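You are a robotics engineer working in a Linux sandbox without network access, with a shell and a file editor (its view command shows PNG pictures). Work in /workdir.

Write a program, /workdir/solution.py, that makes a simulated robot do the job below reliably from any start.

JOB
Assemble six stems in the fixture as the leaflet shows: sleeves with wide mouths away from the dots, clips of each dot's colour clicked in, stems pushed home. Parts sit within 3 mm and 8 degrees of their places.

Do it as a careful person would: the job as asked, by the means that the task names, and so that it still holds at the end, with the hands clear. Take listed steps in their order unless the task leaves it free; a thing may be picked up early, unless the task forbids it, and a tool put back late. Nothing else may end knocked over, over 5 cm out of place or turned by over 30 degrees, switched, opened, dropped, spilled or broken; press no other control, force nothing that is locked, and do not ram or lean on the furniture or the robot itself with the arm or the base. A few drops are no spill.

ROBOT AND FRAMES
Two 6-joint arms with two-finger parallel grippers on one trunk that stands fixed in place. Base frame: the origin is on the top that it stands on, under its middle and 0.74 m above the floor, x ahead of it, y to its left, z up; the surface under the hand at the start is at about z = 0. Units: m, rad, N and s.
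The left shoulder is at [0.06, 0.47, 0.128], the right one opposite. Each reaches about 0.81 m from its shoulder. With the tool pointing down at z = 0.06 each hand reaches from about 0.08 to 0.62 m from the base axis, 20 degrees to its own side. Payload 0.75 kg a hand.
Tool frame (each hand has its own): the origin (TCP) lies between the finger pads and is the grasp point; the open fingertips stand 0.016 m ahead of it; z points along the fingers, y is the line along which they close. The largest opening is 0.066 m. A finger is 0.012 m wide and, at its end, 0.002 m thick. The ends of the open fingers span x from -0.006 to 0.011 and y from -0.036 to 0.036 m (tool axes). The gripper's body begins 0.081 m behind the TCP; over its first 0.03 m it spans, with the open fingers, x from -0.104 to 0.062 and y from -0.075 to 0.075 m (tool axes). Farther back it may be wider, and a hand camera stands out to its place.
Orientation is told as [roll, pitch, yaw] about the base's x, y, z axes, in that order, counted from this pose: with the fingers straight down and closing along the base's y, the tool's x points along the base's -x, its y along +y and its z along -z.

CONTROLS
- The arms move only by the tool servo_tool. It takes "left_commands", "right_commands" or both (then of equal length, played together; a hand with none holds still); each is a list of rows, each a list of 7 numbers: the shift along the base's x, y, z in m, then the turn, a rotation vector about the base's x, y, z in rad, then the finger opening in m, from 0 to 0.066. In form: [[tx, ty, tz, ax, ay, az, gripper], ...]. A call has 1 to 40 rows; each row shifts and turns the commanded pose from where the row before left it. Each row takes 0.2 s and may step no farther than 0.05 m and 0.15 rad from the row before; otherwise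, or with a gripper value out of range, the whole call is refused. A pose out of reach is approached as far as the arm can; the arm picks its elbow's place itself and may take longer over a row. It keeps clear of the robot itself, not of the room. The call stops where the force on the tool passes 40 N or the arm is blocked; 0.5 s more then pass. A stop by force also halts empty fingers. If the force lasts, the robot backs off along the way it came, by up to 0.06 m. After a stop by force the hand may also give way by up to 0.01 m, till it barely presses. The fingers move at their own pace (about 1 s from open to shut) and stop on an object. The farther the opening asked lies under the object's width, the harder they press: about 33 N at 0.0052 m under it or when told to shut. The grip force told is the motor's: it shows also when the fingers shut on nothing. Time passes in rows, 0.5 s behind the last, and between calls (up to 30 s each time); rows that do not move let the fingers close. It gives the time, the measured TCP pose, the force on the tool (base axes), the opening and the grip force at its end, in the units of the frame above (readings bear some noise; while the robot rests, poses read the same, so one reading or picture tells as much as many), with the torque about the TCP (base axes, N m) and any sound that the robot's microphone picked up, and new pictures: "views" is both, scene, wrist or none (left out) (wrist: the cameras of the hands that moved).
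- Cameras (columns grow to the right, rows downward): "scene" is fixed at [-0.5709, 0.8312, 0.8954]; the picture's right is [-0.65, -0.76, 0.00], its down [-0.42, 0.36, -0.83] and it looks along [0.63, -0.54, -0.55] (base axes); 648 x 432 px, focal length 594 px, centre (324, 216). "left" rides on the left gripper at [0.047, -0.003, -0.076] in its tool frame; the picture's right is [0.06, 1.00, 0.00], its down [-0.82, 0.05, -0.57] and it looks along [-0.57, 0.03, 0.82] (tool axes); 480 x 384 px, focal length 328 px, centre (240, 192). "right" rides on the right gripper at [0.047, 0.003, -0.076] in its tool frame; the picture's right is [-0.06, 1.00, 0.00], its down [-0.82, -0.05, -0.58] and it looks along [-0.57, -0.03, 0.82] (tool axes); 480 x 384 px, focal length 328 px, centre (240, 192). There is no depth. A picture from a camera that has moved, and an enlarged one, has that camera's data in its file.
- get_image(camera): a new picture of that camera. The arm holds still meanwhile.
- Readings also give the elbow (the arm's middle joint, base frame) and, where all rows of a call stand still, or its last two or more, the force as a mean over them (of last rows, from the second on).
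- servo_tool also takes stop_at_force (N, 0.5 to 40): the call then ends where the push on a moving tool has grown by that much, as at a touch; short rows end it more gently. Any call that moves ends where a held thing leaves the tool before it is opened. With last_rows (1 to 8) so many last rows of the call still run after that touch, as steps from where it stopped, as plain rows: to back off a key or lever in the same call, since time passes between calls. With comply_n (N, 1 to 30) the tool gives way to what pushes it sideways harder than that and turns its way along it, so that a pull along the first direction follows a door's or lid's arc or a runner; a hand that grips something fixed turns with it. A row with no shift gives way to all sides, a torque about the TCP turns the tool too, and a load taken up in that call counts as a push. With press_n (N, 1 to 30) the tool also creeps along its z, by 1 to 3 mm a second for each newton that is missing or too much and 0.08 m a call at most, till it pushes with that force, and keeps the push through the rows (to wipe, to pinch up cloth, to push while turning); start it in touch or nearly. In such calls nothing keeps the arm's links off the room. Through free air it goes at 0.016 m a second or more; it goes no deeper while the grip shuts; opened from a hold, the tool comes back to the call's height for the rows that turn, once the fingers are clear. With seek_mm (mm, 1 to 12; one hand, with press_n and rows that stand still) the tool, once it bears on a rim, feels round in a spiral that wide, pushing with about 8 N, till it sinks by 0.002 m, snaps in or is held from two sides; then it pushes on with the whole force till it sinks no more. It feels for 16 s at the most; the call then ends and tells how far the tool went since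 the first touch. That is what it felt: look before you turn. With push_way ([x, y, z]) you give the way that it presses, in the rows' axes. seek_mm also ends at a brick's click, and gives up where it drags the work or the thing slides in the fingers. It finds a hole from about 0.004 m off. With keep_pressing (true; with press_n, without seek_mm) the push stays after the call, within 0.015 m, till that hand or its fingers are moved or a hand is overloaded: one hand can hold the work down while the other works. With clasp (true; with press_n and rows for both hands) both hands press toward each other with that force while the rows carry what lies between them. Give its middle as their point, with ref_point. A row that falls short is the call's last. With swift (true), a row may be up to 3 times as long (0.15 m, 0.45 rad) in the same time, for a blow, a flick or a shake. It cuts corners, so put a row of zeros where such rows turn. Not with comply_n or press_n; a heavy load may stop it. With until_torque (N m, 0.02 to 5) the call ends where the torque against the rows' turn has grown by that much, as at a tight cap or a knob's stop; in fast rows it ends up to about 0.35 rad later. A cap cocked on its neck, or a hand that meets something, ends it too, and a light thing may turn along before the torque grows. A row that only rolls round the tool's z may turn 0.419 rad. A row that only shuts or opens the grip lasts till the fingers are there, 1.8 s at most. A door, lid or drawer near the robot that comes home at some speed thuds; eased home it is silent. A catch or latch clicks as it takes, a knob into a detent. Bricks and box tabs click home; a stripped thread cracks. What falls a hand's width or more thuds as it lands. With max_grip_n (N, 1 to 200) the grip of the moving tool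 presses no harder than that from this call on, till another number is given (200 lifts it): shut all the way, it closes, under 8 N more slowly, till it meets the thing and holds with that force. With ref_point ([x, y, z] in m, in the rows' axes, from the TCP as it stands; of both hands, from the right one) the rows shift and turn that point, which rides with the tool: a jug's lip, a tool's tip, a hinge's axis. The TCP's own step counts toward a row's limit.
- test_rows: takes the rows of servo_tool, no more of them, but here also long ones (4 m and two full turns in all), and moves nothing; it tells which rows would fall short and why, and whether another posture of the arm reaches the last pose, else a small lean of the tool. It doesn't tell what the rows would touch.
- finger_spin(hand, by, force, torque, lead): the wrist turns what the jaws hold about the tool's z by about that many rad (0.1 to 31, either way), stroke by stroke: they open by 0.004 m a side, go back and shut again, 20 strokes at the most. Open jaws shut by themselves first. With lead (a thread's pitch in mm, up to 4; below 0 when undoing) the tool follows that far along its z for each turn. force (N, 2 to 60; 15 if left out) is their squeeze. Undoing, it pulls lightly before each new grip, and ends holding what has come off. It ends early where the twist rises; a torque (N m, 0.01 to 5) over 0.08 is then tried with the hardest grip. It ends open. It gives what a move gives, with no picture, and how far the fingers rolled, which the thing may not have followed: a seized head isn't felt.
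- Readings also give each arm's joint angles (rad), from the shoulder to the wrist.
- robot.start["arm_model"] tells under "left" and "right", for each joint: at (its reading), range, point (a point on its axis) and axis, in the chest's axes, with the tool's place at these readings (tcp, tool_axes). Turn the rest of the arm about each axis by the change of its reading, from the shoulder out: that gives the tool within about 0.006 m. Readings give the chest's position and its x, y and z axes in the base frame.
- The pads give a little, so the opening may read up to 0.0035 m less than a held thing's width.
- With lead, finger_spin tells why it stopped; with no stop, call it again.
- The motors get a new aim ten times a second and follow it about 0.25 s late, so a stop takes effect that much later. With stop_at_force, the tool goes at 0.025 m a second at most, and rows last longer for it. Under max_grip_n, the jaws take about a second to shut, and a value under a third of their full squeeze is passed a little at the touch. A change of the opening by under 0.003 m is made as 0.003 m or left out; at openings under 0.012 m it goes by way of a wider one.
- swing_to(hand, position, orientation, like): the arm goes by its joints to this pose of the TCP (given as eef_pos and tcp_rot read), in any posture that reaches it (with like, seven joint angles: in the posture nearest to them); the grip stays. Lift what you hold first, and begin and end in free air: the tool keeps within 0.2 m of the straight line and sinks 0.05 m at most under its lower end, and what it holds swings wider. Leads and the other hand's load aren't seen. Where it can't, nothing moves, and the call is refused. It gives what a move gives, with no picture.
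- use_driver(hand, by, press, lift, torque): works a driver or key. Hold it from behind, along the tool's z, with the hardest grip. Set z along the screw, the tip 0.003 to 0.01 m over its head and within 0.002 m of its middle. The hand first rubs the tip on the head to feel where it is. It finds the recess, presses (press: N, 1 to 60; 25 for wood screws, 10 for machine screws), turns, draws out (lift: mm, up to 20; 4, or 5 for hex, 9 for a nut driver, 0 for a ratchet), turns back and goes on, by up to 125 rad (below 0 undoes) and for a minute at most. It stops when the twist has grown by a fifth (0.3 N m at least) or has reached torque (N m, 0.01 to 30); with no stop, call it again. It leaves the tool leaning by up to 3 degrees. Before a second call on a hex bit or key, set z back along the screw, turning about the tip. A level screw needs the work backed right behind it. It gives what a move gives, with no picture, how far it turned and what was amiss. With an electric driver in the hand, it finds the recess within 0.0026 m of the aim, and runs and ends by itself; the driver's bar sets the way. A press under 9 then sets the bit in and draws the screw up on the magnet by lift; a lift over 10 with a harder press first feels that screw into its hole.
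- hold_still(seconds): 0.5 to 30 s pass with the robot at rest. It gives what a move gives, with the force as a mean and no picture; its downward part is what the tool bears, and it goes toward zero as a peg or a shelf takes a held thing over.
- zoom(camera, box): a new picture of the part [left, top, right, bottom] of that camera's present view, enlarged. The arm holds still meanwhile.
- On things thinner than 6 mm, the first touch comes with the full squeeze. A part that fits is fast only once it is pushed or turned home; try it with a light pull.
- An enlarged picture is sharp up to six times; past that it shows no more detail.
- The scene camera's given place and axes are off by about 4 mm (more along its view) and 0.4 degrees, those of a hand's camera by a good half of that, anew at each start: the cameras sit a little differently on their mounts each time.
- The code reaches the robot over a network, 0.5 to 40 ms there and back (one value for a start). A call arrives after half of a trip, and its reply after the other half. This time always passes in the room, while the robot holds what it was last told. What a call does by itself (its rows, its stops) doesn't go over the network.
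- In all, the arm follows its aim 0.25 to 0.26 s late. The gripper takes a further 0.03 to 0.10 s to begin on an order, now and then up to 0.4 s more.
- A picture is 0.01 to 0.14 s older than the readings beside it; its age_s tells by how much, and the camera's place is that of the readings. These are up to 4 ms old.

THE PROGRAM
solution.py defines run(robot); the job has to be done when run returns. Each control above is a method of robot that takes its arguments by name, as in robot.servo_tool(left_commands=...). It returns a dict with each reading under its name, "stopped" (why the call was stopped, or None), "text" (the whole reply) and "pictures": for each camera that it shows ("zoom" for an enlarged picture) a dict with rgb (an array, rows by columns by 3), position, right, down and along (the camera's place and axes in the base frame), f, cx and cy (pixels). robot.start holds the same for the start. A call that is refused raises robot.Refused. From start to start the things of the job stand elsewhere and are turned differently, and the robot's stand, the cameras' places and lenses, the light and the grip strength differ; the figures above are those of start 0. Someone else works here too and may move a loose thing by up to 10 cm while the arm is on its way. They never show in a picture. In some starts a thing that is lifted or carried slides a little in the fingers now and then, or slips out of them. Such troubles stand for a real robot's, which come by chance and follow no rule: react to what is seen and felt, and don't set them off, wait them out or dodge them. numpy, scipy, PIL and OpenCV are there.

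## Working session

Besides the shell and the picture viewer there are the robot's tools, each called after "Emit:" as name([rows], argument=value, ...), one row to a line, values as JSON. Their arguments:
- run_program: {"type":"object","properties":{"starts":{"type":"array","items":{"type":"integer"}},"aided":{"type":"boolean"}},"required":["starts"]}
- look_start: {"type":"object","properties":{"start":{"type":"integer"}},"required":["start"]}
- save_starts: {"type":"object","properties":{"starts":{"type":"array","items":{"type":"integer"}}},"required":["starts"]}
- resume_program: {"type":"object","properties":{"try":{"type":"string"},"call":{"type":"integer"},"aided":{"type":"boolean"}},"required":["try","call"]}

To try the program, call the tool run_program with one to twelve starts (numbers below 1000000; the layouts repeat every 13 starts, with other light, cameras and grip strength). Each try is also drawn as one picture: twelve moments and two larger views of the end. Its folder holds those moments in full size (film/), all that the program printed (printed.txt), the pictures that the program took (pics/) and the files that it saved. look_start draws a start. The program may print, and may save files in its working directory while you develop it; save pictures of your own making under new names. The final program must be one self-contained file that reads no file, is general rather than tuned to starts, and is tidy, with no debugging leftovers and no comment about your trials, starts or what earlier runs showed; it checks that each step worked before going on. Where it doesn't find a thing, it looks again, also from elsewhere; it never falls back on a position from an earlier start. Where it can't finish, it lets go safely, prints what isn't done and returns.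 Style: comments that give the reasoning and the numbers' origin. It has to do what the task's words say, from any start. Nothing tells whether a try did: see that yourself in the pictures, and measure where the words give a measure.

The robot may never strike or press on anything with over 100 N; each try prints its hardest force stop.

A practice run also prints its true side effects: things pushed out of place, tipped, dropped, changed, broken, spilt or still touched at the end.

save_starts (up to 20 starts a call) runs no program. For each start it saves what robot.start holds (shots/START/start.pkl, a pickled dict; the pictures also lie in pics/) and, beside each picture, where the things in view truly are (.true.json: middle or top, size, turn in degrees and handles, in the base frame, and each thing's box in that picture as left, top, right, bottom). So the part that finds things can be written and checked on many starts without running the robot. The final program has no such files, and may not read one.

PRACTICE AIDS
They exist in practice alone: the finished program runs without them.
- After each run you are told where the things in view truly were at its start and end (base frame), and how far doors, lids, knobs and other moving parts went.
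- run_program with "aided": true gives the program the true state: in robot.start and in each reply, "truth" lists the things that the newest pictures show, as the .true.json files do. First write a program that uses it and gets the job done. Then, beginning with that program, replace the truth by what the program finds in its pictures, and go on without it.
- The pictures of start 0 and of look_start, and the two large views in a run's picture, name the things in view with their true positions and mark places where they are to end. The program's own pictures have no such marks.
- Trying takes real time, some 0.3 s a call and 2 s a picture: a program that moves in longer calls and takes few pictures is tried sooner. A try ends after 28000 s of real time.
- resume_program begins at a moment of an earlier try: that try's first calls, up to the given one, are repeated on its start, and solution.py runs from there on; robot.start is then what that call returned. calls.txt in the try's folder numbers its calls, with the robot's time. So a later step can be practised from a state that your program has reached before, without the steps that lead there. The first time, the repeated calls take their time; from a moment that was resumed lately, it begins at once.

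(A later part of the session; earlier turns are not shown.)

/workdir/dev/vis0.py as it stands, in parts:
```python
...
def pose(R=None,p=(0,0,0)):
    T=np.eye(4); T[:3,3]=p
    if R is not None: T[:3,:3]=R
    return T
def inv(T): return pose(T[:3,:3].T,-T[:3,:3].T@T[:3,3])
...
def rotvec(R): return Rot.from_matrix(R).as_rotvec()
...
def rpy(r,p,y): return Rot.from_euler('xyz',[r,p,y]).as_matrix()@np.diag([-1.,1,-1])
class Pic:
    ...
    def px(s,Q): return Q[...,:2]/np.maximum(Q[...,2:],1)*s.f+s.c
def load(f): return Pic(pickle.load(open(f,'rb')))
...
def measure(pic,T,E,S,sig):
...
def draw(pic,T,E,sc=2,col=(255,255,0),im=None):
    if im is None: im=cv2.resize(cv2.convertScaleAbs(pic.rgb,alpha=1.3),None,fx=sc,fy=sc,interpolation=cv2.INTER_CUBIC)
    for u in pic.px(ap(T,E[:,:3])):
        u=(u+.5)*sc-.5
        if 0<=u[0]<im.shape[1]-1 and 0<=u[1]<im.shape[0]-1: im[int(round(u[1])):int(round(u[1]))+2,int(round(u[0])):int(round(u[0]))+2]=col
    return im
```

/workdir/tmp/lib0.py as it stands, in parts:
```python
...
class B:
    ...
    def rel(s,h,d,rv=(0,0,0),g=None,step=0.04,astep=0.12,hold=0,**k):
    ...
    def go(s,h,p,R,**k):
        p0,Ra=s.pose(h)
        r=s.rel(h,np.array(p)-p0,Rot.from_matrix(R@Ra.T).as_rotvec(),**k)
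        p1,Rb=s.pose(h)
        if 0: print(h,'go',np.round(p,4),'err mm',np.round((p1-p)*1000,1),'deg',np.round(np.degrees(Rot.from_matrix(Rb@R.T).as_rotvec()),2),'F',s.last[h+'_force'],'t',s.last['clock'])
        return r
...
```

```bash
cd /workdir; cat > dev/fing0.py <<'E'
import sys,glob; sys.path.insert(0,'dev')
from vis0 import *
np.set_printoptions(suppress=True,linewidth=200)
L=[]
for i in range(13):
    s=pickle.load(open(f'shots/{i}/start.pkl','rb')); o=[]
    for h in('left','right'):
        p=Pic(s['pictures'][h]); Tt=pose(rpy(*s[h+'_tcp_rot']),np.array(s[h+'_eef_pos'])*1000); C=inv(Tt)@p.T
        o+=[C[:3,3].round(1),np.degrees(rotvec(C[:3,:3])).round(1)]
        if i<8:
            im=p.rgb[90:190]; im=np.hstack([im[:,90:165],im[:,315:390]]); L.append(cv2.resize(cv2.convertScaleAbs(im,alpha=2),None,fx=3,fy=3,interpolation=cv2.INTER_CUBIC))
    print(i,*o)
cv2.imwrite('tmp/a.png',np.vstack([np.hstack(L[i:i+4]) for i in range(0,16,4)])[...,::-1])
E
python3 dev/fing0.py
```

```text
0 [ 46.7  -2.2 -74.4] [-28.1 -26.5  83.7] [ 47.9   1.9 -73.8] [-26.9 -28.6  90.2]
1 [ 47.3  -2.9 -74.9] [-28.1 -26.3  83.7] [ 45.8   2.6 -73.4] [-26.9 -28.5  90.2]
2 [ 46.6  -3.2 -74.9] [-28.1 -26.5  83.7] [ 47.6   3.7 -74.1] [-26.8 -28.5  90.3]
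3 [ 46.6  -3.2 -74.5] [-28.1 -26.4  83.6] [ 48.    3.7 -73.7] [-26.9 -28.6  90.2]
4 [ 47.4  -2.8 -75.1] [-28.  -26.5  83.6] [ 46.1   2.6 -74.4] [-26.8 -28.5  90.3]
5 [ 46.7  -3.3 -74.8] [-28.1 -26.4  83.6] [ 47.4   3.8 -74. ] [-26.8 -28.5  90.2]
6 [ 46.9  -3.2 -74.8] [-28.1 -26.4  83.6] [ 46.4   3.6 -74.3] [-26.9 -28.5  90.2]
7 [ 47.5  -3.  -74.5] [-28.2 -26.5  83.6] [ 45.8   2.9 -73.7] [-26.8 -28.6  90.2]
8 [ 47.4  -2.5 -74.5] [-28.  -26.3  83.6] [ 46.7   1.4 -73.8] [-26.9 -28.4  90.2]
9 [ 47.2  -3.3 -74.7] [-28.1 -26.6  83.6] [ 46.4   3.7 -73.9] [-26.9 -28.6  90.2]
10 [ 47.1  -3.  -74.9] [-28.  -26.4  83.6] [ 46.6   3.4 -74.6] [-26.8 -28.6  90.1]
11 [ 47.7  -3.  -74.8] [-28.  -26.5  83.7] [ 45.8   2.6 -74. ] [-26.9 -28.5  90.4]
12 [ 47.6  -3.1 -74.7] [-28.2 -26.5  83.6] [ 45.7   3.4 -73.7] [-27.  -28.6  90.1]
```

View /workdir/tmp/a.png

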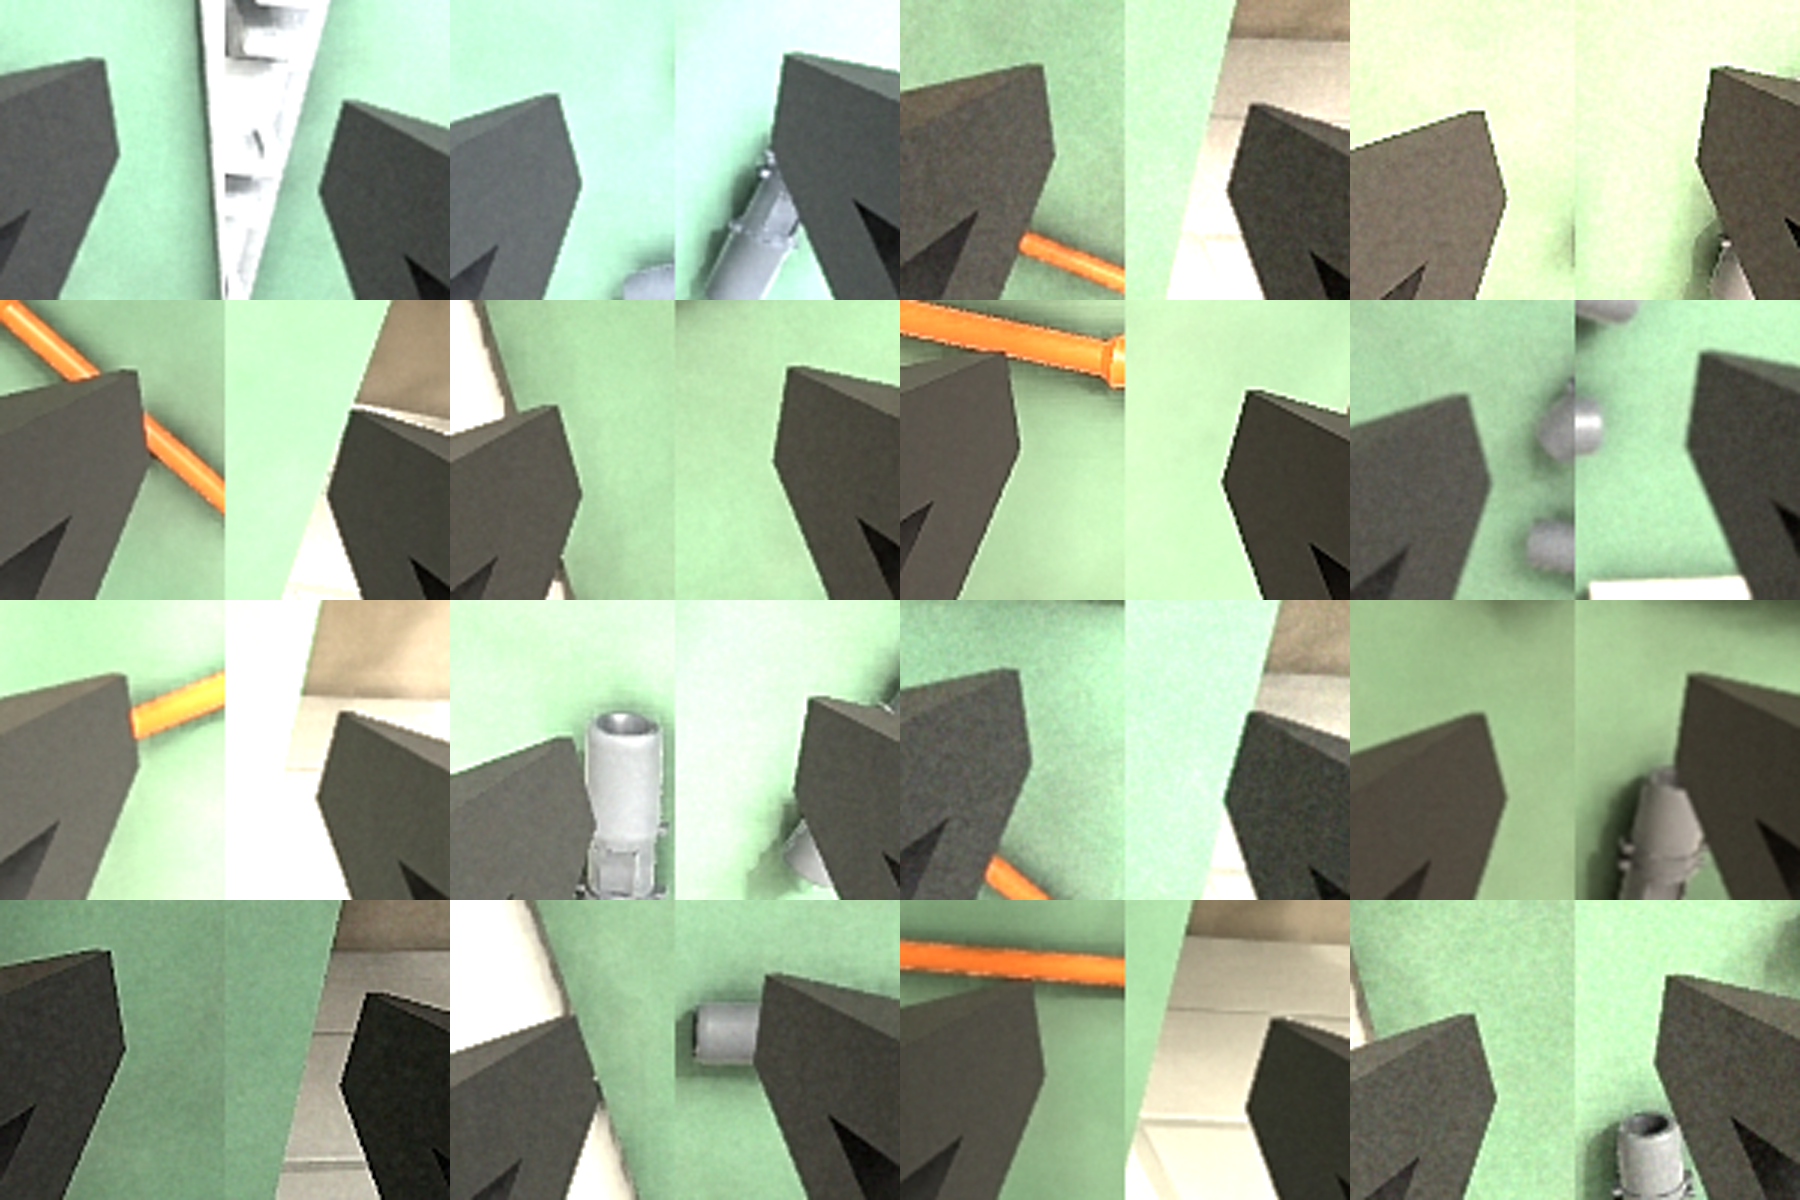

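```bash
cd /workdir; cat > dev/p1_geom.py <<'E'
import cv2
import numpy as np
from scipy.spatial.transform import Rotation

# ----------------------------------------------------------------------------- poses
# Lengths are in mm throughout; only the calls to the robot use metres. A pose is a
# 4 x 4 matrix, a twist is [shift in mm, rotation vector in rad].

DEG = np.pi / 180
DOWN = np.diag([-1.0, 1.0, -1.0])       # the tool's axes at roll = pitch = yaw = 0


def pose(R=None, p=(0, 0, 0)):
    T = np.eye(4)
    T[:3, 3] = p
    if R is not None:
        T[:3, :3] = R
    return T


def shift(x=0.0, y=0.0, z=0.0):
    return pose(None, (x, y, z))


def turn(x=0.0, y=0.0, z=0.0):
    return pose(cv2.Rodrigues(np.array([x, y, z], float))[0])


def inv(T):
    return pose(T[:3, :3].T, -T[:3, :3].T @ T[:3, 3])


def apply(T, points):
    return np.asarray(points, float) @ T[:3, :3].T + T[:3, 3]


def rotvec(T):
    return Rotation.from_matrix(T[:3, :3]).as_rotvec()


def twist(T):
    return np.r_[T[:3, 3], rotvec(T)]


def untwist(d):
    return shift(*d[:3]) @ turn(*d[3:])


def gap(A, B):
    """The twist in the base's axes that takes pose A to pose B."""
    return np.r_[B[:3, 3] - A[:3, 3], rotvec(B @ inv(A))]


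def nudge(T, d):
    """Pose T moved by a twist in the base's axes."""
    return pose(turn(*d[3:])[:3, :3] @ T[:3, :3], T[:3, 3] + d[:3])


def heading(T):
    return np.arctan2(T[1, 0], T[0, 0])


def level(T, z=None):
    """Pose T laid flat, optionally at height z."""
    return shift(T[0, 3], T[1, 3], T[2, 3] if z is None else z) @ turn(z=heading(T))


def spread(x, y, z, roll, pitch, yaw):
    """Standard deviations of a pose along and about its own axes, from mm and degrees."""
    return np.array([x, y, z, roll * DEG, pitch * DEG, yaw * DEG])


def norm(v):
    return float(np.linalg.norm(v))


def axes_pose(axes, p):
    U, _, V = np.linalg.svd(np.array(axes, float).T)    # the readings are rounded
    return pose(U @ V, p)


# ----------------------------------------------------------------------------- shapes

class Shape:
    """A rigid thing as the edges that show in a picture and the solids that hide them."""

    def __init__(self):
        self.marks = np.zeros((0, 6))       # points on sharp edges, with their tangents
        self.boxes = np.zeros((0, 2, 3))
        self.tubes = []                     # round bodies about x: x0, r0, x1, r1, points

    def line(self, a, b, count):
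        a, b = np.array(a, float), np.array(b, float)
        points = a + np.outer((np.arange(count) + 0.5) / count, b - a)
        self._add(points, np.tile((b - a) / norm(b - a), (count, 1)))

    def chain(self, corners, counts):
        for i, count in enumerate(counts):
            self.line(corners[i], corners[(i + 1) % len(corners)], count)

    def arc(self, centre, u, v, radius, count, start=-180, end=180):
        a = (start + (end - start) * (np.arange(count)[:, None] + 0.5) / count) * DEG
        self._add(centre + radius * (np.cos(a) * u + np.sin(a) * v), np.cos(a) * v - np.sin(a) * u)

    def ring(self, x, radius, count, half=180):
        """A circle about x, or the part of it within `half` degrees of the top."""
        self.arc(np.array([x, 0, 0]), np.array([0, 0, 1]), np.array([0, 1, 0]), radius, count, -half, half)

    def box(self, a, b):
        self.boxes = np.vstack([self.boxes, [[np.minimum(a, b), np.maximum(a, b)]]])

    def tube(self, x0, r0, x1, r1, count):
        self.tubes.append((x0, r0, x1, r1, count))

    def _add(self, points, tangents):
        self.marks = np.vstack([self.marks, np.hstack([points, tangents])])

    def all_edges(self, eye):
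        """The sharp edges and the outlines of the round bodies as seen from the eye."""
        rows = [self.marks]
        for x0, r0, x1, r1, count in self.tubes:
            slope = (r1 - r0) / (x1 - x0)
            cosine = (r0 + slope * (eye[0] - x0)) / np.hypot(eye[1], eye[2])
            t = (np.arange(count)[:, None] + 0.5) / max(count, 1)
            for side in (-1, 1):
                a = np.arctan2(eye[2], eye[1]) + side * np.arccos(np.clip(cosine, -1, 1))
                along = np.array([1, slope * np.cos(a), slope * np.sin(a)])
                first = np.array([x0, r0 * np.cos(a), r0 * np.sin(a)])
                rows.append(np.hstack([first + t * (x1 - x0) * along, np.tile(along / norm(along), (count, 1))]))
        return np.vstack(rows)

    def edges(self, eye):
        rows = self.all_edges(eye)
        return rows[~self.hides(rows[:, :3], eye)]

    def hides(self, points, eye, margin=-0.3):
        """Which points a solid hides from the eye. Solids are grown by the margin: shrunk a
        little so as not to hide their own edges, grown to keep clear of another thing's."""
        way = eye - points
        way[np.abs(way) < 1e-6] = 1e-6
        hidden = np.zeros(len(points), bool)
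        if len(self.boxes):
            a = (self.boxes[:, 0] - margin - points[:, None]) / way[:, None]
            b = (self.boxes[:, 1] + margin - points[:, None]) / way[:, None]
            near, far = np.minimum(a, b).max(2), np.maximum(a, b).min(2)
            hidden = ((far > near) & (far > 0)).any(1)
        for x0, r0, x1, r1, _ in self.tubes:
            a = (min(x0, x1) - margin - points[:, 0]) / way[:, 0]
            b = (max(x0, x1) + margin - points[:, 0]) / way[:, 0]
            near, far = np.maximum(np.minimum(a, b), 0), np.maximum(a, b)
            closest = -(points[:, 1:] * way[:, 1:]).sum(1) / (way[:, 1:] ** 2).sum(1)
            across = points[:, 1:] + np.clip(closest, near, far)[:, None] * way[:, 1:]
            hidden |= (far > near) & (np.hypot(*across.T) < min(r0, r1) + margin)
        return hidden

E
cat > dev/shapefit.py <<'E'
import sys; sys.path.insert(0,'dev')
from p1_geom import *
from vis0 import Pic, load, measure, draw, pickle, rpy
from scipy.optimize import least_squares
np.set_printoptions(suppress=True,linewidth=200)
def bundle(make,par,fixed,groups,Ts,sigs,psig=None,quiet=True,pw=0.3):
    """make(par,key)->Shape; groups: key->list of pics; Ts: key->object->camera"""
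    names=[n for n in par if n not in fixed]; par=dict(par); keys=list(groups); T0=dict(Ts); p0=np.array([par[n] for n in names])
    for sig in sigs:
        data=[]
        for i,k in enumerate(keys):
            for q in groups[k]:
                eye=inv(Ts[k])[:3,3]; S=make(par,q); E=S.all_edges(eye); v=~S.hides(E[:,:3],eye)
                dE=np.array([(make({**par,n:par[n]+.01},q).all_edges(eye)-E)[v,:3]/.01 for n in names]).reshape(len(names),-1,3)
                s_=sig*q.f/Ts[k][2,3]
                m=measure(q,Ts[k],E[v],int(np.ceil(2.5*s_))+1,s_); s=m[2]>0
                data.append((i,q,E[v][s,:3],dE[:,s],m[0][s],m[1][s],np.sqrt(m[2][s]),s_))
        n=len(names); pc=np.array([par[a] for a in names])
        def res(x):
            r=[]
            for i,q,X,dE,u,nr,w,s_ in data:
                e=((q.px(apply(Ts[keys[i]]@untwist(x[n+6*i:][:6]),X+np.tensordot(x[:n],dE,1)))-u)*nr).sum(1); c=max(.6*s_,.4)
                r.append(w*np.sign(e)*c*np.sqrt(np.log1p((e/c)**2)))
            r.append((pc+x[:n]-p0)*pw)
            if psig is not None: r+=[twist(inv(T0[k])@Ts[k]@untwist(x[n+6*i:][:6]))/psig for i,k in enumerate(keys)]
            return np.concatenate(r)
        r=least_squares(res,np.zeros(n+6*len(keys)),x_scale=[1]*n+[1,1,1,.01,.01,.01]*len(keys),max_nfev=8)
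        for j,a in enumerate(names): par[a]+=r.x[j]
        for i,k in enumerate(keys): Ts[k]=Ts[k]@untwist(r.x[n+6*i:][:6])
    sd=np.sqrt(np.diag(np.linalg.inv(r.jac.T@r.jac)))*.4
    print('med',np.median(np.abs(r.fun)).round(2),', '.join(f'{a}={par[a]:.2f}({sd[j]:.2f})' for j,a in enumerate(names)))
    return par
def overlay(items,out,cols=4,sc=1):
    L=[]
    for q,T,S in items:
        im=draw(q,T,S.edges(inv(T)[:3,3]),sc=sc); L.append(cv2.resize(im,(480*sc,384*sc)))
    while len(L)%cols: L.append(L[0]*0)
    cv2.imwrite(out,np.vstack([np.hstack(L[i:i+cols]) for i in range(0,len(L),cols)])[...,::-1])
E
cat > dev/fingfit.py <<'E'
from shapefit import *
def make(p,q):
    S=Shape(); w=q.w_/2+p['w0']
    for s in(-1,1):
        A=np.array([p['hx'],s*w,16]); Bk=np.array([-p['hx'],s*w,16]); O=A+[0,s*p['t'],0]
        S.line(A,Bk,10); S.line(A,O,2)
        S.line(Bk,Bk+[-p['rx'],s*p['ry'],-50],25); S.line(O,O+[p['ox'],s*p['oy'],-25],16)
    return S
G={};Ts={}
for h in('left','right'):
    Mn=pose(Rotation.from_rotvec(np.radians([-28.1,-26.43,83.63] if h=='left' else [-26.86,-28.55,90.23])).as_matrix(),[47,-2.76 if h=='left' else 2.76,-75.5])
    for i in range(13):
        if i==7: G[h,i]=[load(f'runs/007_start7/{h[0]}g{g}.pkl') for g in(66,45,25,11)]
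        else:
            s=pickle.load(open(f'shots/{i}/start.pkl','rb')); q=Pic(s['pictures'][h]); q.d['state']=s; G[h,i]=[q]
        for q in G[h,i]: q.w_=q.d['state'][h+'_gripper_width']*1000
        Ts[h,i]=inv(Mn)
T0=dict(Ts)
print([q.w_ for q in G['left',7]])
par=dict(w0=0,hx=6,t=1,rx=17,ry=1,ox=6,oy=10)
par=bundle(make,par,[],G,Ts,[3,3,2,2,1.5,1,1,.5,.5,.3,.3,.2],psig=spread(5,5,5,.3,.3,.3))
for k in G: print(k,(inv(Ts[k])-inv(T0[k]))[:3,3].round(2),(rotvec(inv(T0[k])@Ts[k])/DEG).round(2))
overlay([(q,Ts[k],make(par,q)) for k in [('left',7),('right',7)] for q in G[k]],'tmp/a.png')
E
cd /workdir; PYTHONPATH=dev python3 dev/fingfit.py
```

```text
Traceback (most recent call last):
  File "/workdir/dev/fingfit.py", line 1, in <module>
    from shapefit import *
  File "/workdir/dev/shapefit.py", line 2, in <module>
    from p1_geom import *
  File "/workdir/dev/p1_geom.py", line 1, in <module>
    import cv2
ModuleNotFoundError: No module named 'cv2'
```

View /workdir/tmp/a.png

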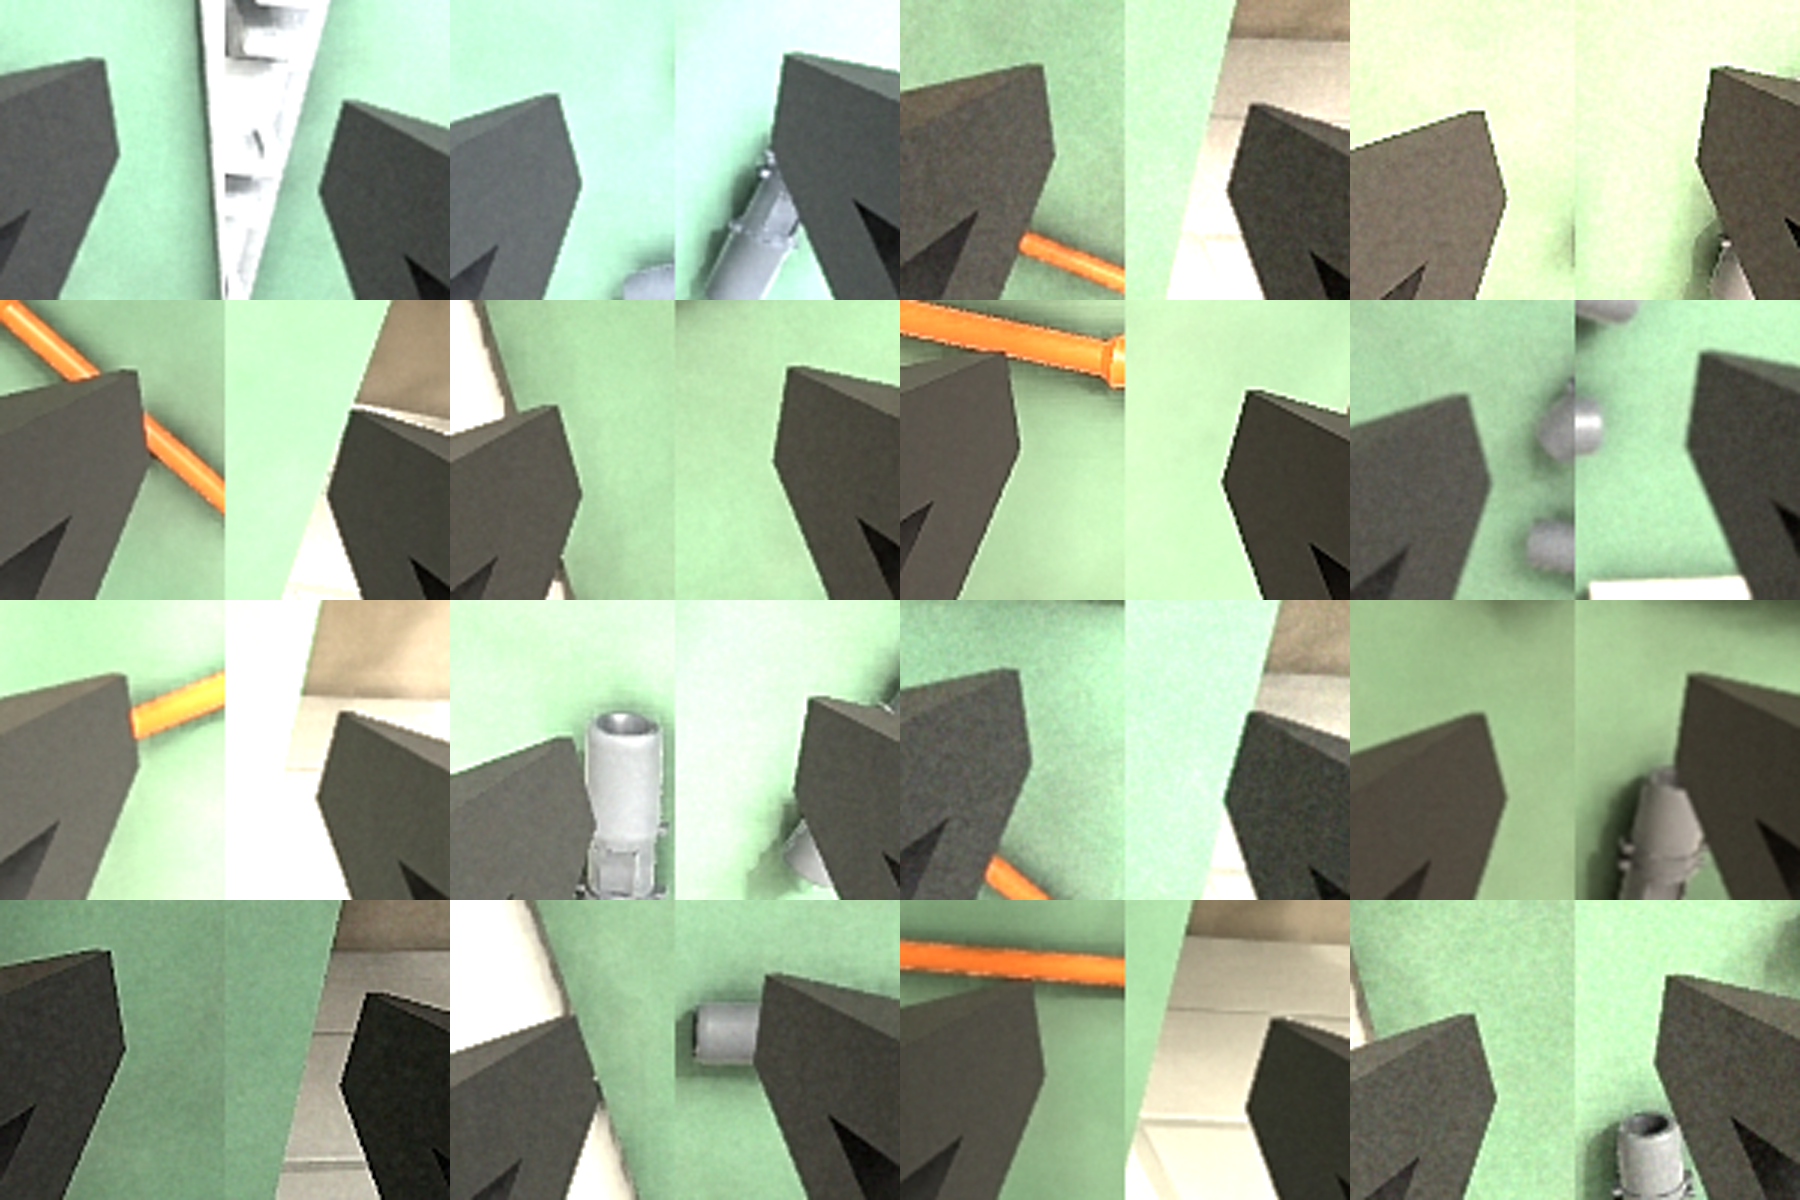

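```bash
cd /workdir; python3 dev/fingfit.py
```

```text
[65.9, 44.900000000000006, 25.0, 10.9]
med 0.09 w0=-0.02(0.02), hx=4.97(0.01), t=1.78(0.05), rx=18.00(0.09), ry=5.03(0.04), ox=4.95(0.05), oy=11.21(0.19)
('left', 0) [-5.79  0.27  2.12] [-0.1  -0.08  0.1 ]
('left', 1) [-3.54 -2.53 -1.62] [0.12 0.1  0.11]
('left', 2) [-3.61 -1.83 -0.95] [-0.07 -0.09  0.01]
('left', 3) [-6.42 -0.42  1.68] [ 0.22 -0.01  0.  ]
('left', 4) [-3.37 -1.37 -0.43] [ 0.27 -0.06  0.05]
('left', 5) [-4.25 -0.94  1.61] [-0.06  0.07  0.27]
('left', 6) [-7.28 -1.32  3.76] [ 0.1  -0.02  0.05]
('left', 7) [-4.25 -2.55  3.54] [ 0.11  0.01 -0.17]
('left', 8) [-3.71 -0.65 -2.92] [0.12 0.02 0.16]
('left', 9) [-3.44 -2.12 -3.22] [ 0.13 -0.11  0.31]
('left', 10) [-3.71  0.65  1.27] [-0.   -0.05  0.21]
('left', 11) [-4.   -0.44  0.59] [ 0.13 -0.14  0.31]
('left', 12) [-4.84  0.83 -0.11] [0.11 0.07 0.27]
('right', 0) [-5.41  0.22  0.15] [ 0.06  0.02 -0.06]
('right', 1) [-1.38 -0.21 -5.48] [-0.03 -0.03  0.01]
('right', 2) [-4.36  0.76  1.07] [-0.31  0.1  -0.01]
('right', 3) [-5.59 -0.78  1.03] [-0.03  0.06 -0.17]
('right', 4) [-2.53 -1.09  3.81] [-0.14 -0.03 -0.09]
('right', 5) [-2.12 -0.82 -1.99] [-0.07  0.13 -0.13]
('right', 6) [-1.59  1.24 -3.73] [-0.17  0.03 -0.43]
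('right', 7) [-2.21  1.07 -3.6 ] [-0.18 -0.24 -0.21]
('right', 8) [-2.2   0.28  0.37] [ 0.12 -0.01 -0.07]
('right', 9) [-2.94 -1.48 -0.19] [-0.09  0.09 -0.44]
('right', 10) [-2.92 -0.54 -0.32] [-0.11  0.06 -0.19]
('right', 11) [-4.61 -0.68  2.16] [-0.36  0.12 -0.  ]
('right', 12) [-1.96 -1.71 -1.24] [-0.04  0.14 -0.34]
```

```bash
cd /workdir; cat > dev/kin0.py <<'E'
class Kin:
    def __init__(s,start,h):
        m=start['arm_model'][h]; J=[0,1,3,4,5,6]; ch=np.array(start['chest position'])
        s.a=[np.array(m['axis'][j])/norm(m['axis'][j]) for j in J]; s.o=[(np.array(m['point'][j])+ch)*1000 for j in J]
        s.q0=np.array(m['at'])[J]; s.T0=axes_pose(m['tool_axes'],(np.array(m['tcp'])+ch)*1000); s.J=J
    def fk(s,q):
        T=np.eye(4);A=[];O=[]
        for a,o,d in zip(s.a,s.o,q-s.q0):
            A.append(T[:3,:3]@a);O.append(apply(T,o)); T=T@shift(*o)@turn(*(a*d))@shift(*-o)
        T=T@s.T0; A=np.array(A)
        return T,np.vstack([np.cross(A,T[:3,3]-O).T,A.T])
    def ik(s,T,q):
        for i in range(8):
            T1,J=s.fk(q); q=q+np.linalg.solve(J,gap(T1,T))
        return q
E
cat dev/p1_geom.py tmp/lib0.py dev/kin0.py > solution.py; cat >> solution.py <<'E'
def run(robot):
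    b=B(robot); d=np.radians; h='right'; K=Kin(robot.start,h); out=[]
    def rd():
        p,R=b.pose(h); return K.ik(pose(R,p*1000),np.array(b.last[h+'_joint angles'])[K.J])
    qc=rd()
    def to(q,tag,hold=0):
        nonlocal qc
        g=gap(K.fk(qc)[0],K.fk(q)[0]); b.rel(h,g[:3]/1000,g[3:],hold=hold); qc=q.copy(); qa=rd()
        J=K.fk(qa)[1]; tau=J.T@np.r_[np.array(b.last[h+'_force'])/1000,b.last[h+'_torque']]
        out.append((tag,qc,qa,tau,np.array(b.last[h+'_joint angles'])[K.J]))
    q=K.ik(pose(rpy(0,0,d(45)),[280,-150,150]),qc); to(q,'far')
    q=K.ik(pose(rpy(0,0,d(90)),[280,-10,120]),qc); to(q,'far'); to(q,'z')
    for j in range(6):
        e=np.eye(6)[j]*.001
        for s in [30,-30,-4,-4,-2,-2,4,4,4,4,4,2,2,2,2,-10,-10,-10,10,10,10,0,-20]: to(qc+e*s,f'j{j} {s}')
    pickle.dump(out,open('out.pkl','wb'))
E
```

```text
(no output)
```

Emit:
run_program(starts=[7], aided=true)

```text
start 7: the program ran to its end; ended at 105 s after 141 calls; force stops 0; side effects: none; picture: runs/008_start7/film.png
truly, at the start (base frame, m): large grey sleeve middle [0.34, -0.191, 0.013], turned -87.0 degrees; thick orange stem middle [0.214, 0.333, 0.006], turned -96.0 degrees; large grey sleeve middle [0.303, -0.414, 0.013], turned 54.0 degrees; thick orange stem middle [0.147, 0.191, 0.006], turned -97.0 degrees; large grey sleeve middle [0.426, -0.428, 0.013], turned 1.0 degrees; thick orange stem middle [0.291, 0.358, 0.006], turned -86.0 degrees; large grey sleeve middle [-0.004, -0.236, 0.013], turned 74.0 degrees; thick orange stem middle [0.34, 0.399, 0.006], turned -94.0 degrees; large grey sleeve middle [0.432, -0.166, 0.013], turned -64.0 degrees; thick orange stem middle [0.385, 0.297, 0.006], turned -89.0 degrees; large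 grey sleeve middle [0.473, -0.281, 0.013], turned -168.0 degrees; thick orange stem middle [0.489, 0.413, 0.006], turned -91.0 degrees; red clip middle [0.211, -0.205, 0.02], turned -96.0 degrees; blue clip middle [0.203, -0.281, 0.02], turned -96.0 degrees; green clip middle [0.194, -0.357, 0.02], turned -96.0 degrees; blue clip middle [0.198, -0.319, 0.02], turned -96.0 degrees
truly, at the end (base frame, m): large grey sleeve middle [0.34, -0.191, 0.013], turned -87.0 degrees; thick orange stem middle [0.214, 0.333, 0.006], turned -96.0 degrees; large grey sleeve middle [0.303, -0.414, 0.013], turned 54.0 degrees; thick orange stem middle [0.147, 0.191, 0.006], turned -97.0 degrees; large grey sleeve middle [0.426, -0.428, 0.013], turned 1.0 degrees; thick orange stem middle [0.291, 0.358, 0.006], turned -86.0 degrees; large grey sleeve middle [-0.004, -0.236, 0.013], turned 74.0 degrees; thick orange stem middle [0.34, 0.399, 0.006], turned -94.0 degrees; thick orange stem middle [0.385, 0.297, 0.006], turned -89.0 degrees; large grey sleeve middle [0.473, -0.281, 0.013], turned -168.0 degrees; thick orange stem middle [0.489, 0.413, 0.006], turned -91.0 degrees; red clip middle [0.211, -0.205, 0.02], turned -96.0 degrees; blue clip middle [0.203, -0.281, 0.02], turned -96.0 degrees; green clip middle [0.194, -0.357, 0.02], turned -96.0 degrees; blue clip middle [0.198, -0.319, 0.02], turned -96.0 degrees; green clip middle [0.19, -0.394, 0.02], turned -96.0 degrees
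```

```bash
cd /workdir; python3 -c "
import pickle,numpy as np
np.set_printoptions(suppress=True,linewidth=220,precision=1)
o=pickle.load(open('runs/008_start7/out.pkl','rb'))
for j in range(6):
    I=[i for i in range(len(o)) if o[i][0].startswith(f'j{j}')]
    f=lambda v:' '.join(f'{x:6.1f}' for x in v)
    print('J',j,'cmd ',f([(o[i][1]-o[i-1][1])[j]*1000 for i in I]))
    print('    dq  ',f([(o[i][2]-o[i-1][2])[j]*1000 for i in I]))
    print('    c-q ',f([(o[i][1]-o[i][2])[j]*1000 for i in I]))
    print('    tau ',f([o[i][3][j]*10 for i in I]))
    print('    oth ',f([np.abs(np.delete(o[i][2]-o[i-1][2],j)).max()*1000 for i in I]))
print(np.std([x[2]-x[4] for x in o],0)*1000)
"
```

```text
J 0 cmd    30.0  -30.0   -4.0   -4.0   -2.0   -2.0    4.0    4.0    4.0    4.0    4.0    2.0    2.0    2.0    2.0  -10.0  -10.0  -10.0   10.0   10.0   10.0    0.0  -20.0
    dq     31.3  -27.0   -1.2   -2.9   -1.5   -3.1   -0.9    0.4    4.9    2.5    2.8    3.0    1.7    1.1   -0.1    0.4   -9.0   -9.1    0.1   10.7   11.0    0.3  -13.9
    c-q     6.1    3.1    0.2   -0.9   -1.4   -0.3    4.6    8.2    7.3    8.8   10.0    9.0    9.3   10.3   12.3    2.0    1.0    0.1   10.0    9.3    8.4    8.1    2.0
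    tau     2.7   -2.4    4.8   -1.8    4.6    1.0   -2.3   -2.5    3.4    0.5    0.4    2.3   -3.3    2.2   -2.9    3.4    4.1   -3.9   -1.4    2.7   -1.8   -0.6    0.8
    oth     4.0    4.8    1.7    5.0    3.6    4.6    1.8    1.4    3.6    1.1    3.0    1.9    1.7    0.9    6.0    3.2    4.9    5.3    2.5    6.5    9.5    0.9    2.9
J 1 cmd    30.0  -30.0   -4.0   -4.0   -2.0   -2.0    4.0    4.0    4.0    4.0    4.0    2.0    2.0    2.0    2.0  -10.0  -10.0  -10.0   10.0   10.0   10.0    0.0  -20.0
    dq     21.5   -0.4   -2.1  -10.9    0.6   -1.2   -0.3    0.3   -0.1    0.9   -1.4    2.6   -0.5    1.0   -0.7    0.8   -0.2    0.2   -2.1   -0.2    7.6    0.4    0.6
    c-q     4.2  -25.4  -27.3  -20.4  -23.1  -23.9  -19.6  -15.9  -11.7   -8.7   -3.2   -3.9   -1.4   -0.4    2.2   -8.6  -18.4  -28.6  -16.5   -6.3   -3.9   -4.3  -24.9
    tau    -4.7    6.0    5.7   -8.6    3.4   11.5    5.6   10.8   -1.4    3.8    5.3   10.6    8.0   -1.6   -7.3    6.3   15.9    4.8    2.1   -3.5    1.8    5.3   -4.1
    oth     6.9    1.0    2.2    6.0    4.7    1.8    0.8    1.9    4.8    3.3    5.3   10.4    2.8    4.3    4.3   11.1    1.5    3.8    3.8    1.8    4.5    0.4    3.3
J 2 cmd    30.0  -30.0   -4.0   -4.0   -2.0   -2.0    4.0    4.0    4.0    4.0    4.0    2.0    2.0    2.0    2.0  -10.0  -10.0  -10.0   10.0   10.0   10.0    0.0  -20.0
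    dq     25.5  -13.8   -1.4   -7.0   -8.0   -4.8    0.7   -0.4    7.4    1.3    0.2    5.0    1.7    7.1    1.2   -1.6  -11.9  -10.9    3.7   10.4    7.3   -0.5   -9.1
    c-q    -6.1  -22.4  -25.0  -22.0  -16.0  -13.2  -10.0   -5.6   -9.0   -6.3   -2.5   -5.5   -5.2  -10.3   -9.5  -17.9  -16.0  -15.1   -8.8   -9.2   -6.5   -6.0  -16.9
    tau   -31.1   10.9    8.9   10.9   15.5   15.9   -6.0  -17.2  -31.2  -13.6  -27.8  -15.1  -30.2  -31.4   -7.3   19.1   17.0   21.0  -26.3  -26.5  -23.8  -13.0    9.6
    oth     2.9    1.1    1.0    2.3    3.2    4.8    3.9    2.5    4.8    5.0    2.1    1.6    0.9    3.3    6.5    0.9    3.4    2.4    5.5    2.8    2.3    2.6    2.9
J 3 cmd    30.0  -30.0   -4.0   -4.0   -2.0   -2.0    4.0    4.0    4.0    4.0    4.0    2.0    2.0    2.0    2.0  -10.0  -10.0  -10.0   10.0   10.0   10.0    0.0  -20.0
    dq     25.2  -16.7   -5.4   -8.1   -0.0   -0.0   -0.0    0.0    8.1    0.0    6.7    0.9    0.0   -0.0    0.0   -0.0   -9.9   -7.7    6.4    7.2    8.5    0.0  -14.8
    c-q    -3.2  -16.5  -15.1  -11.0  -13.0  -15.0  -11.0   -7.0  -11.0   -7.0   -9.8   -8.7   -6.7   -4.7   -2.7  -12.7  -12.7  -15.1  -11.5   -8.7   -7.2   -7.2  -12.4
    tau    -2.2    1.9    2.5    0.1    0.3   -1.1    1.4    0.2   -0.4    2.0   -0.1    0.4   -0.3   -0.1   -2.6   -1.9   -1.2    2.5   -0.4   -0.1    0.5    0.6    0.6
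    oth     2.0    1.8    2.7    1.2    0.4    0.6    0.6    0.7    1.4    0.2    2.4    2.0    2.2    0.3    0.6    0.9    3.5    2.1    7.9    3.9    1.7    0.9    6.7
J 4 cmd    30.0  -30.0   -4.0   -4.0   -2.0   -2.0    4.0    4.0    4.0    4.0    4.0    2.0    2.0    2.0    2.0  -10.0  -10.0  -10.0   10.0   10.0   10.0    0.0  -20.0
    dq     26.0  -26.4   -9.0   -0.0    0.4    0.3    0.4    0.7    5.1    5.0   -3.0   -0.3    1.0   -1.8   11.6   -9.0  -12.0  -11.6   10.7   14.6    2.2    0.0  -12.2
    c-q     3.7    0.0    5.1    1.1   -1.4   -3.7   -0.1    3.2    2.1    1.0    8.0   10.3   11.3   15.1    5.5    4.4    6.5    8.0    7.3    2.7   10.6   10.6    2.7
    tau    -1.6    7.2  -10.8    6.6    8.2   15.8    4.5   -6.1    2.2    0.7  -12.9  -13.6  -17.7  -15.9    7.1   -2.0   -0.7  -15.8   -5.3   12.3   -4.7   -6.2    0.3
    oth     2.4    1.5    1.2    0.0    0.6    2.1    0.6    1.6    3.5    2.1    2.8    0.6    1.5    3.0    3.8    1.9    1.0    2.4    3.0    1.6    1.4    0.0    1.0
J 5 cmd    30.0  -30.0   -4.0   -4.0   -2.0   -2.0    4.0    4.0    4.0    4.0    4.0    2.0    2.0    2.0    2.0  -10.0  -10.0  -10.0   10.0   10.0   10.0    0.0  -20.0
    dq     20.7  -16.0   -6.0    0.1   -4.8   -0.3    0.1    0.0    0.6    6.9   -0.2    4.2    2.9    0.0    0.0    0.3  -11.7   -6.5    0.0    7.2   11.9   -0.4  -13.8
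    c-q    13.8   -0.3    1.7   -2.3    0.4   -1.2    2.7    6.7   10.1    7.2   11.4    9.2    8.3   10.3   12.3    2.0    3.7    0.2   10.2   13.1   11.2   11.6    5.4
    tau    -0.4    0.5    0.8    0.7    0.5    0.4    0.6    0.8    0.4   -0.8   -0.7   -0.9   -0.9   -0.8   -0.9   -0.1    0.8    0.7    1.0   -0.7   -0.8   -0.8    0.8
    oth     2.6    1.2    2.3    0.9    2.2    0.7    0.6    0.3    5.9    5.4    0.6    3.0    4.9    0.0    0.0    1.1    2.1    4.0    0.3    3.5    5.8    2.9    0.8
[0.6 0.8 1.3 0.8 1.1 0.8]
```

```bash
cd /workdir; cat dev/p1_geom.py tmp/lib0.py dev/kin0.py > solution.py; cat >> solution.py <<'E'
def run(robot):
    b=B(robot); d=np.radians; h='right'; K=Kin(robot.start,h); out=[]; rng=np.random.default_rng(1)
    DB=np.array([4.5,12,6,3,2,5])*1e-3; e=np.zeros(6)
    def rd():
        p,R=b.pose(h); T=pose(R,p*1000); return T,K.ik(T,np.array(b.last[h+'_joint angles'])[K.J])
    def cmd(dq,step=0.04,hold=0):
        nonlocal e
        T,q=rd(); g=gap(K.fk(q)[0],K.fk(q+dq)[0]); b.rel(h,g[:3]/1000,g[3:],step=step,hold=hold); T1,q1=rd()
        e=np.clip(e+dq-(q1-q),-DB,DB); mv=np.abs(q1-q)>0.006; e[mv]=(np.sign(q1-q)*DB)[mv]
        out.append((dq,q,q1))
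    def comp(dq,thr):
        return np.where(np.abs(dq)>thr,dq+np.sign(dq)*DB-e,0)
    b.go(h,[0.28,-0.01,0.12],rpy(0,0,d(90)))
    for mode in ['plain','comp','wrist','wristg']:
      for trial in range(7):
        G=pose(rpy(0,0,d(90)),[rng.uniform(190,430),rng.uniform(-20,0),80])
        T,q=rd(); dq=K.ik(shift(z=25)@G,q)-q; cmd(dq)
        T,q=rd(); dq=K.ik(G,q)-q; cmd(dq if mode=='plain' else comp(dq,0.001),step=.008)
        s=''
        for it in range(7):
            T,q=rd(); g=gap(T,G); s+=f' {g[0]:4.1f},{g[1]:4.1f},{g[2]:4.1f}|'
            if it==6: break
            J=K.fk(q)[1]; dq=np.linalg.solve(J,g)
            if mode=='plain': cmd(dq)
            elif mode=='comp' or abs(g[2])>1 or norm(g[:2])>3: cmd(comp(dq,np.array([1,1.5,1.5,1.5,1.5,4])*1e-3))
            else:
                dq=np.zeros(6); dq[3:]=np.linalg.solve(J[[0,1,5]][:,3:],g[[0,1,5]])
                cmd(comp(dq,np.array([1,1,1,1,1,6])*1e-3) if mode=='wrist' else dq)
        print(mode,s,np.round(g[3:]/DEG,1))
    pickle.dump(out,open('out.pkl','wb'))
E
```

```text
(no output)
```

Emit:
run_program(starts=[7], aided=true)

```text
start 7: the program ran to its end; ended at 206 s after 226 calls; force stops 0; side effects: none; picture: runs/009_start7/film.png
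truly, at the start (base frame, m): large grey sleeve middle [0.34, -0.191, 0.013], turned -87.0 degrees; thick orange stem middle [0.214, 0.333, 0.006], turned -96.0 degrees; large grey sleeve middle [0.303, -0.414, 0.013], turned 54.0 degrees; thick orange stem middle [0.147, 0.191, 0.006], turned -97.0 degrees; large grey sleeve middle [0.426, -0.428, 0.013], turned 1.0 degrees; thick orange stem middle [0.291, 0.358, 0.006], turned -86.0 degrees; large grey sleeve middle [-0.004, -0.236, 0.013], turned 74.0 degrees; thick orange stem middle [0.34, 0.399, 0.006], turned -94.0 degrees; large grey sleeve middle [0.432, -0.166, 0.013], turned -64.0 degrees; thick orange stem middle [0.385, 0.297, 0.006], turned -89.0 degrees; large grey sleeve middle [0.473, -0.281, 0.013], turned -168.0 degrees; thick orange stem middle [0.489, 0.413, 0.006], turned -91.0 degrees; red clip middle [0.211, -0.205, 0.02], turned -96.0 degrees; blue clip middle [0.203, -0.281, 0.02], turned -96.0 degrees; green clip middle [0.194, -0.357, 0.02], turned -96.0 degrees; blue clip middle [0.198, -0.319, 0.02], turned -96.0 degrees
truly, at the end (base frame, m): large grey sleeve middle [0.34, -0.191, 0.013], turned -87.0 degrees; thick orange stem middle [0.214, 0.333, 0.006], turned -96.0 degrees; large grey sleeve middle [0.303, -0.414, 0.013], turned 54.0 degrees; thick orange stem middle [0.147, 0.191, 0.006], turned -97.0 degrees; large grey sleeve middle [0.426, -0.428, 0.013], turned 1.0 degrees; thick orange stem middle [0.291, 0.358, 0.006], turned -86.0 degrees; large grey sleeve middle [-0.004, -0.236, 0.013], turned 74.0 degrees; thick orange stem middle [0.34, 0.399, 0.006], turned -94.0 degrees; large grey sleeve middle [0.432, -0.166, 0.013], turned -64.0 degrees; thick orange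 stem middle [0.385, 0.297, 0.006], turned -89.0 degrees; large grey sleeve middle [0.473, -0.281, 0.013], turned -168.0 degrees; thick orange stem middle [0.489, 0.413, 0.006], turned -91.0 degrees; red clip middle [0.211, -0.205, 0.02], turned -96.0 degrees; blue clip middle [0.203, -0.281, 0.02], turned -96.0 degrees; green clip middle [0.194, -0.357, 0.02], turned -96.0 degrees; blue clip middle [0.198, -0.319, 0.02], turned -96.0 degrees
.2, 0.0| -0.5, 1.1, 0.0| -0.7, 0.8,-0.3| [0.  0.  0.1]
comp   1.7,-3.2, 1.4|  0.2, 1.2, 2.7|  1.0,-0.4, 1.2| -0.9,-0.7, 0.1| -0.1, 1.6,-0.6| -1.9,-0.7, 2.5|  0.6,-0.2,-5.6| [-0.1 -0.1  0.1]
comp  -2.4, 3.0,-0.6| -0.6, 2.3,-1.5| -1.2,-1.4,-1.4|  1.5, 0.5, 0.8| -1.4, 1.2,-0.6| -0.1,-1.1, 2.7| -0.8, 0.3,-1.0| [0.3 0.2 0.1]
comp   6.9, 3.5, 0.5|  3.6, 2.4, 5.9|  1.9, 2.2, 2.8| 53.6,68.5,23.6| 16.4,17.5, 8.4|  1.2, 5.4,10.8|  0.9, 0.1,-7.1| [-1.   0.2 -0.1]
comp   0.9, 3.9,15.9| -0.1,-0.3, 2.6|  0.9,-1.9,-1.4|  0.1, 1.5, 0.4|  0.6, 1.3,-0.1|  0.2,-1.0, 1.8| -1.7, 1.2,-0.4| [ 0.3  0.3 -0. ]
wrist  -2.2, 2.5,-0.3|  0.5, 1.9, 1.8|  0.4,-0.8,-0.1| -0.4,-2.1,-0.7|  0.3, 1.5,-1.1| -0.5,-1.5,-0.3|  0.8, 0.5,-0.4| [ 0.3 -0.3  0.4]
wrist   1.2,-2.3,-2.3|  0.6,-0.7, 0.7|  1.3, 1.3, 2.6| -0.5, 0.5, 0.0|  0.2,-1.1,-0.3| -1.1, 0.4,-1.3| -3.0,-0.2,-0.2| [-0.2  0.4  0.5]
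wrist   1.3,-1.9,-2.2|  0.7, 1.7, 2.8|  0.0,-0.5, 2.7| -1.4, 0.0, 0.5|  0.6,-0.3, 0.3| -0.8,-0.5,-1.5| -0.5, 1.7,-2.0| [ 0.1  0.1 -0.2]
wrist   0.7, 0.3, 0.4|  1.0, 0.5, 2.7|  0.7, 0.6, 1.8| -0.9,-1.3, 1.1| -1.6,-0.2,-2.1| -0.2, 0.9,-1.9| -1.1,-0.4,-0.1| [-0.3  0.2  0.3]
wrist  -1.7, 0.5,-1.3| -0.7, 0.9, 1.4| -0.4,-0.7,-0.1| -0.1,-1.4,-2.1|  0.5, 2.1,-1.8|  1.0, 1.1, 2.2| -0.1,-1.2, 0.2| [-0.2  0.   0.2]
wrist   0.0,-1.4,-2.2|  0.9, 0.7, 1.3| -0.5, 2.2, 2.1| -2.2, 0.7, 1.5|  0.0,-0.8,-0.5|  0.2,-0.4,-0.8| -0.2, 0.8,-0.9| [ 0.1  0.5 -0.1]
wrist   0.8,-2.0,-0.8| -0.1, 2.7, 1.5|  0.0,-0.4, 4.3| -0.9,-0.2,-0.8|  0.5, 1.3,-1.1| -1.5,-1.5,-1.5|  0.3,-1.0,-1.8| [-0.4 -0.1 -0.2]
wristg  -0.9, 1.8, 0.7|  0.5, 0.8, 0.9|  1.1,-1.6, 1.4| -1.1, 2.0, 1.3|  2.2, 0.6, 1.4|  0.8,-0.6,-2.8| -1.6, 0.4, 3.1| [0.2 0.5 0.2]
wristg   4.6,-3.1, 2.7| -1.2, 1.8,-2.1| -0.4,-0.5,-1.3|  1.2,-1.2, 2.1|  1.4,-0.3,-1.8| -1.2, 0.5,-0.4| -0.7, 1.4, 3.0| [ 0.2  0.1 -0.1]
wristg  -1.3, 1.7,-1.3|  0.4, 1.4, 1.1|  1.7,-0.8, 0.4| -1.4, 0.2, 0.1| -0.9, 0.7, 0.3| -0.2, 0.3, 0.4| -0.2, 0.2, 0.4| [ 0.3 -0.5  0.1]
wristg  -2.0, 1.7, 0.2| -0.1, 0.4, 0.5|  0.6,-0.1, 0.2|  0.8, 0.2, 1.2| -0.1, 1.8, 1.2|  0.3, 0.5, 1.0|  0.2,-0.0, 0.7| [-0.1 -0.1  0.3]
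wristg   1.0,-3.9,-2.7|  1.1, 0.2, 3.2|  1.0, 0.8, 0.4|  0.7, 1.9, 0.3| -1.3,-1.6, 0.2|  0.8,-0.1,-0.3|  0.6, 0.5,-0.3| [-0.5 -0.1  0.2]
wristg   0.3, 0.9,-1.6| -0.0,-0.1, 0.5|  0.5, 0.6, 1.8|  1.2, 1.3, 1.5| -0.5,-0.3, 1.3| -0.5,-0.4,-1.2|  0.2, 0.1,-0.1| [ 0.   0.  -0.2]
wristg  -1.0, 0.8,-2.3|  0.9, 1.3, 1.6| -0.4,-1.5, 0.5|  0.1,-1.3, 0.5| -0.2, 0.4, 0.5| -0.2, 0.4, 0.5|  0.1, 0.7, 0.4| [ 0.9  0.  -0.2]
```

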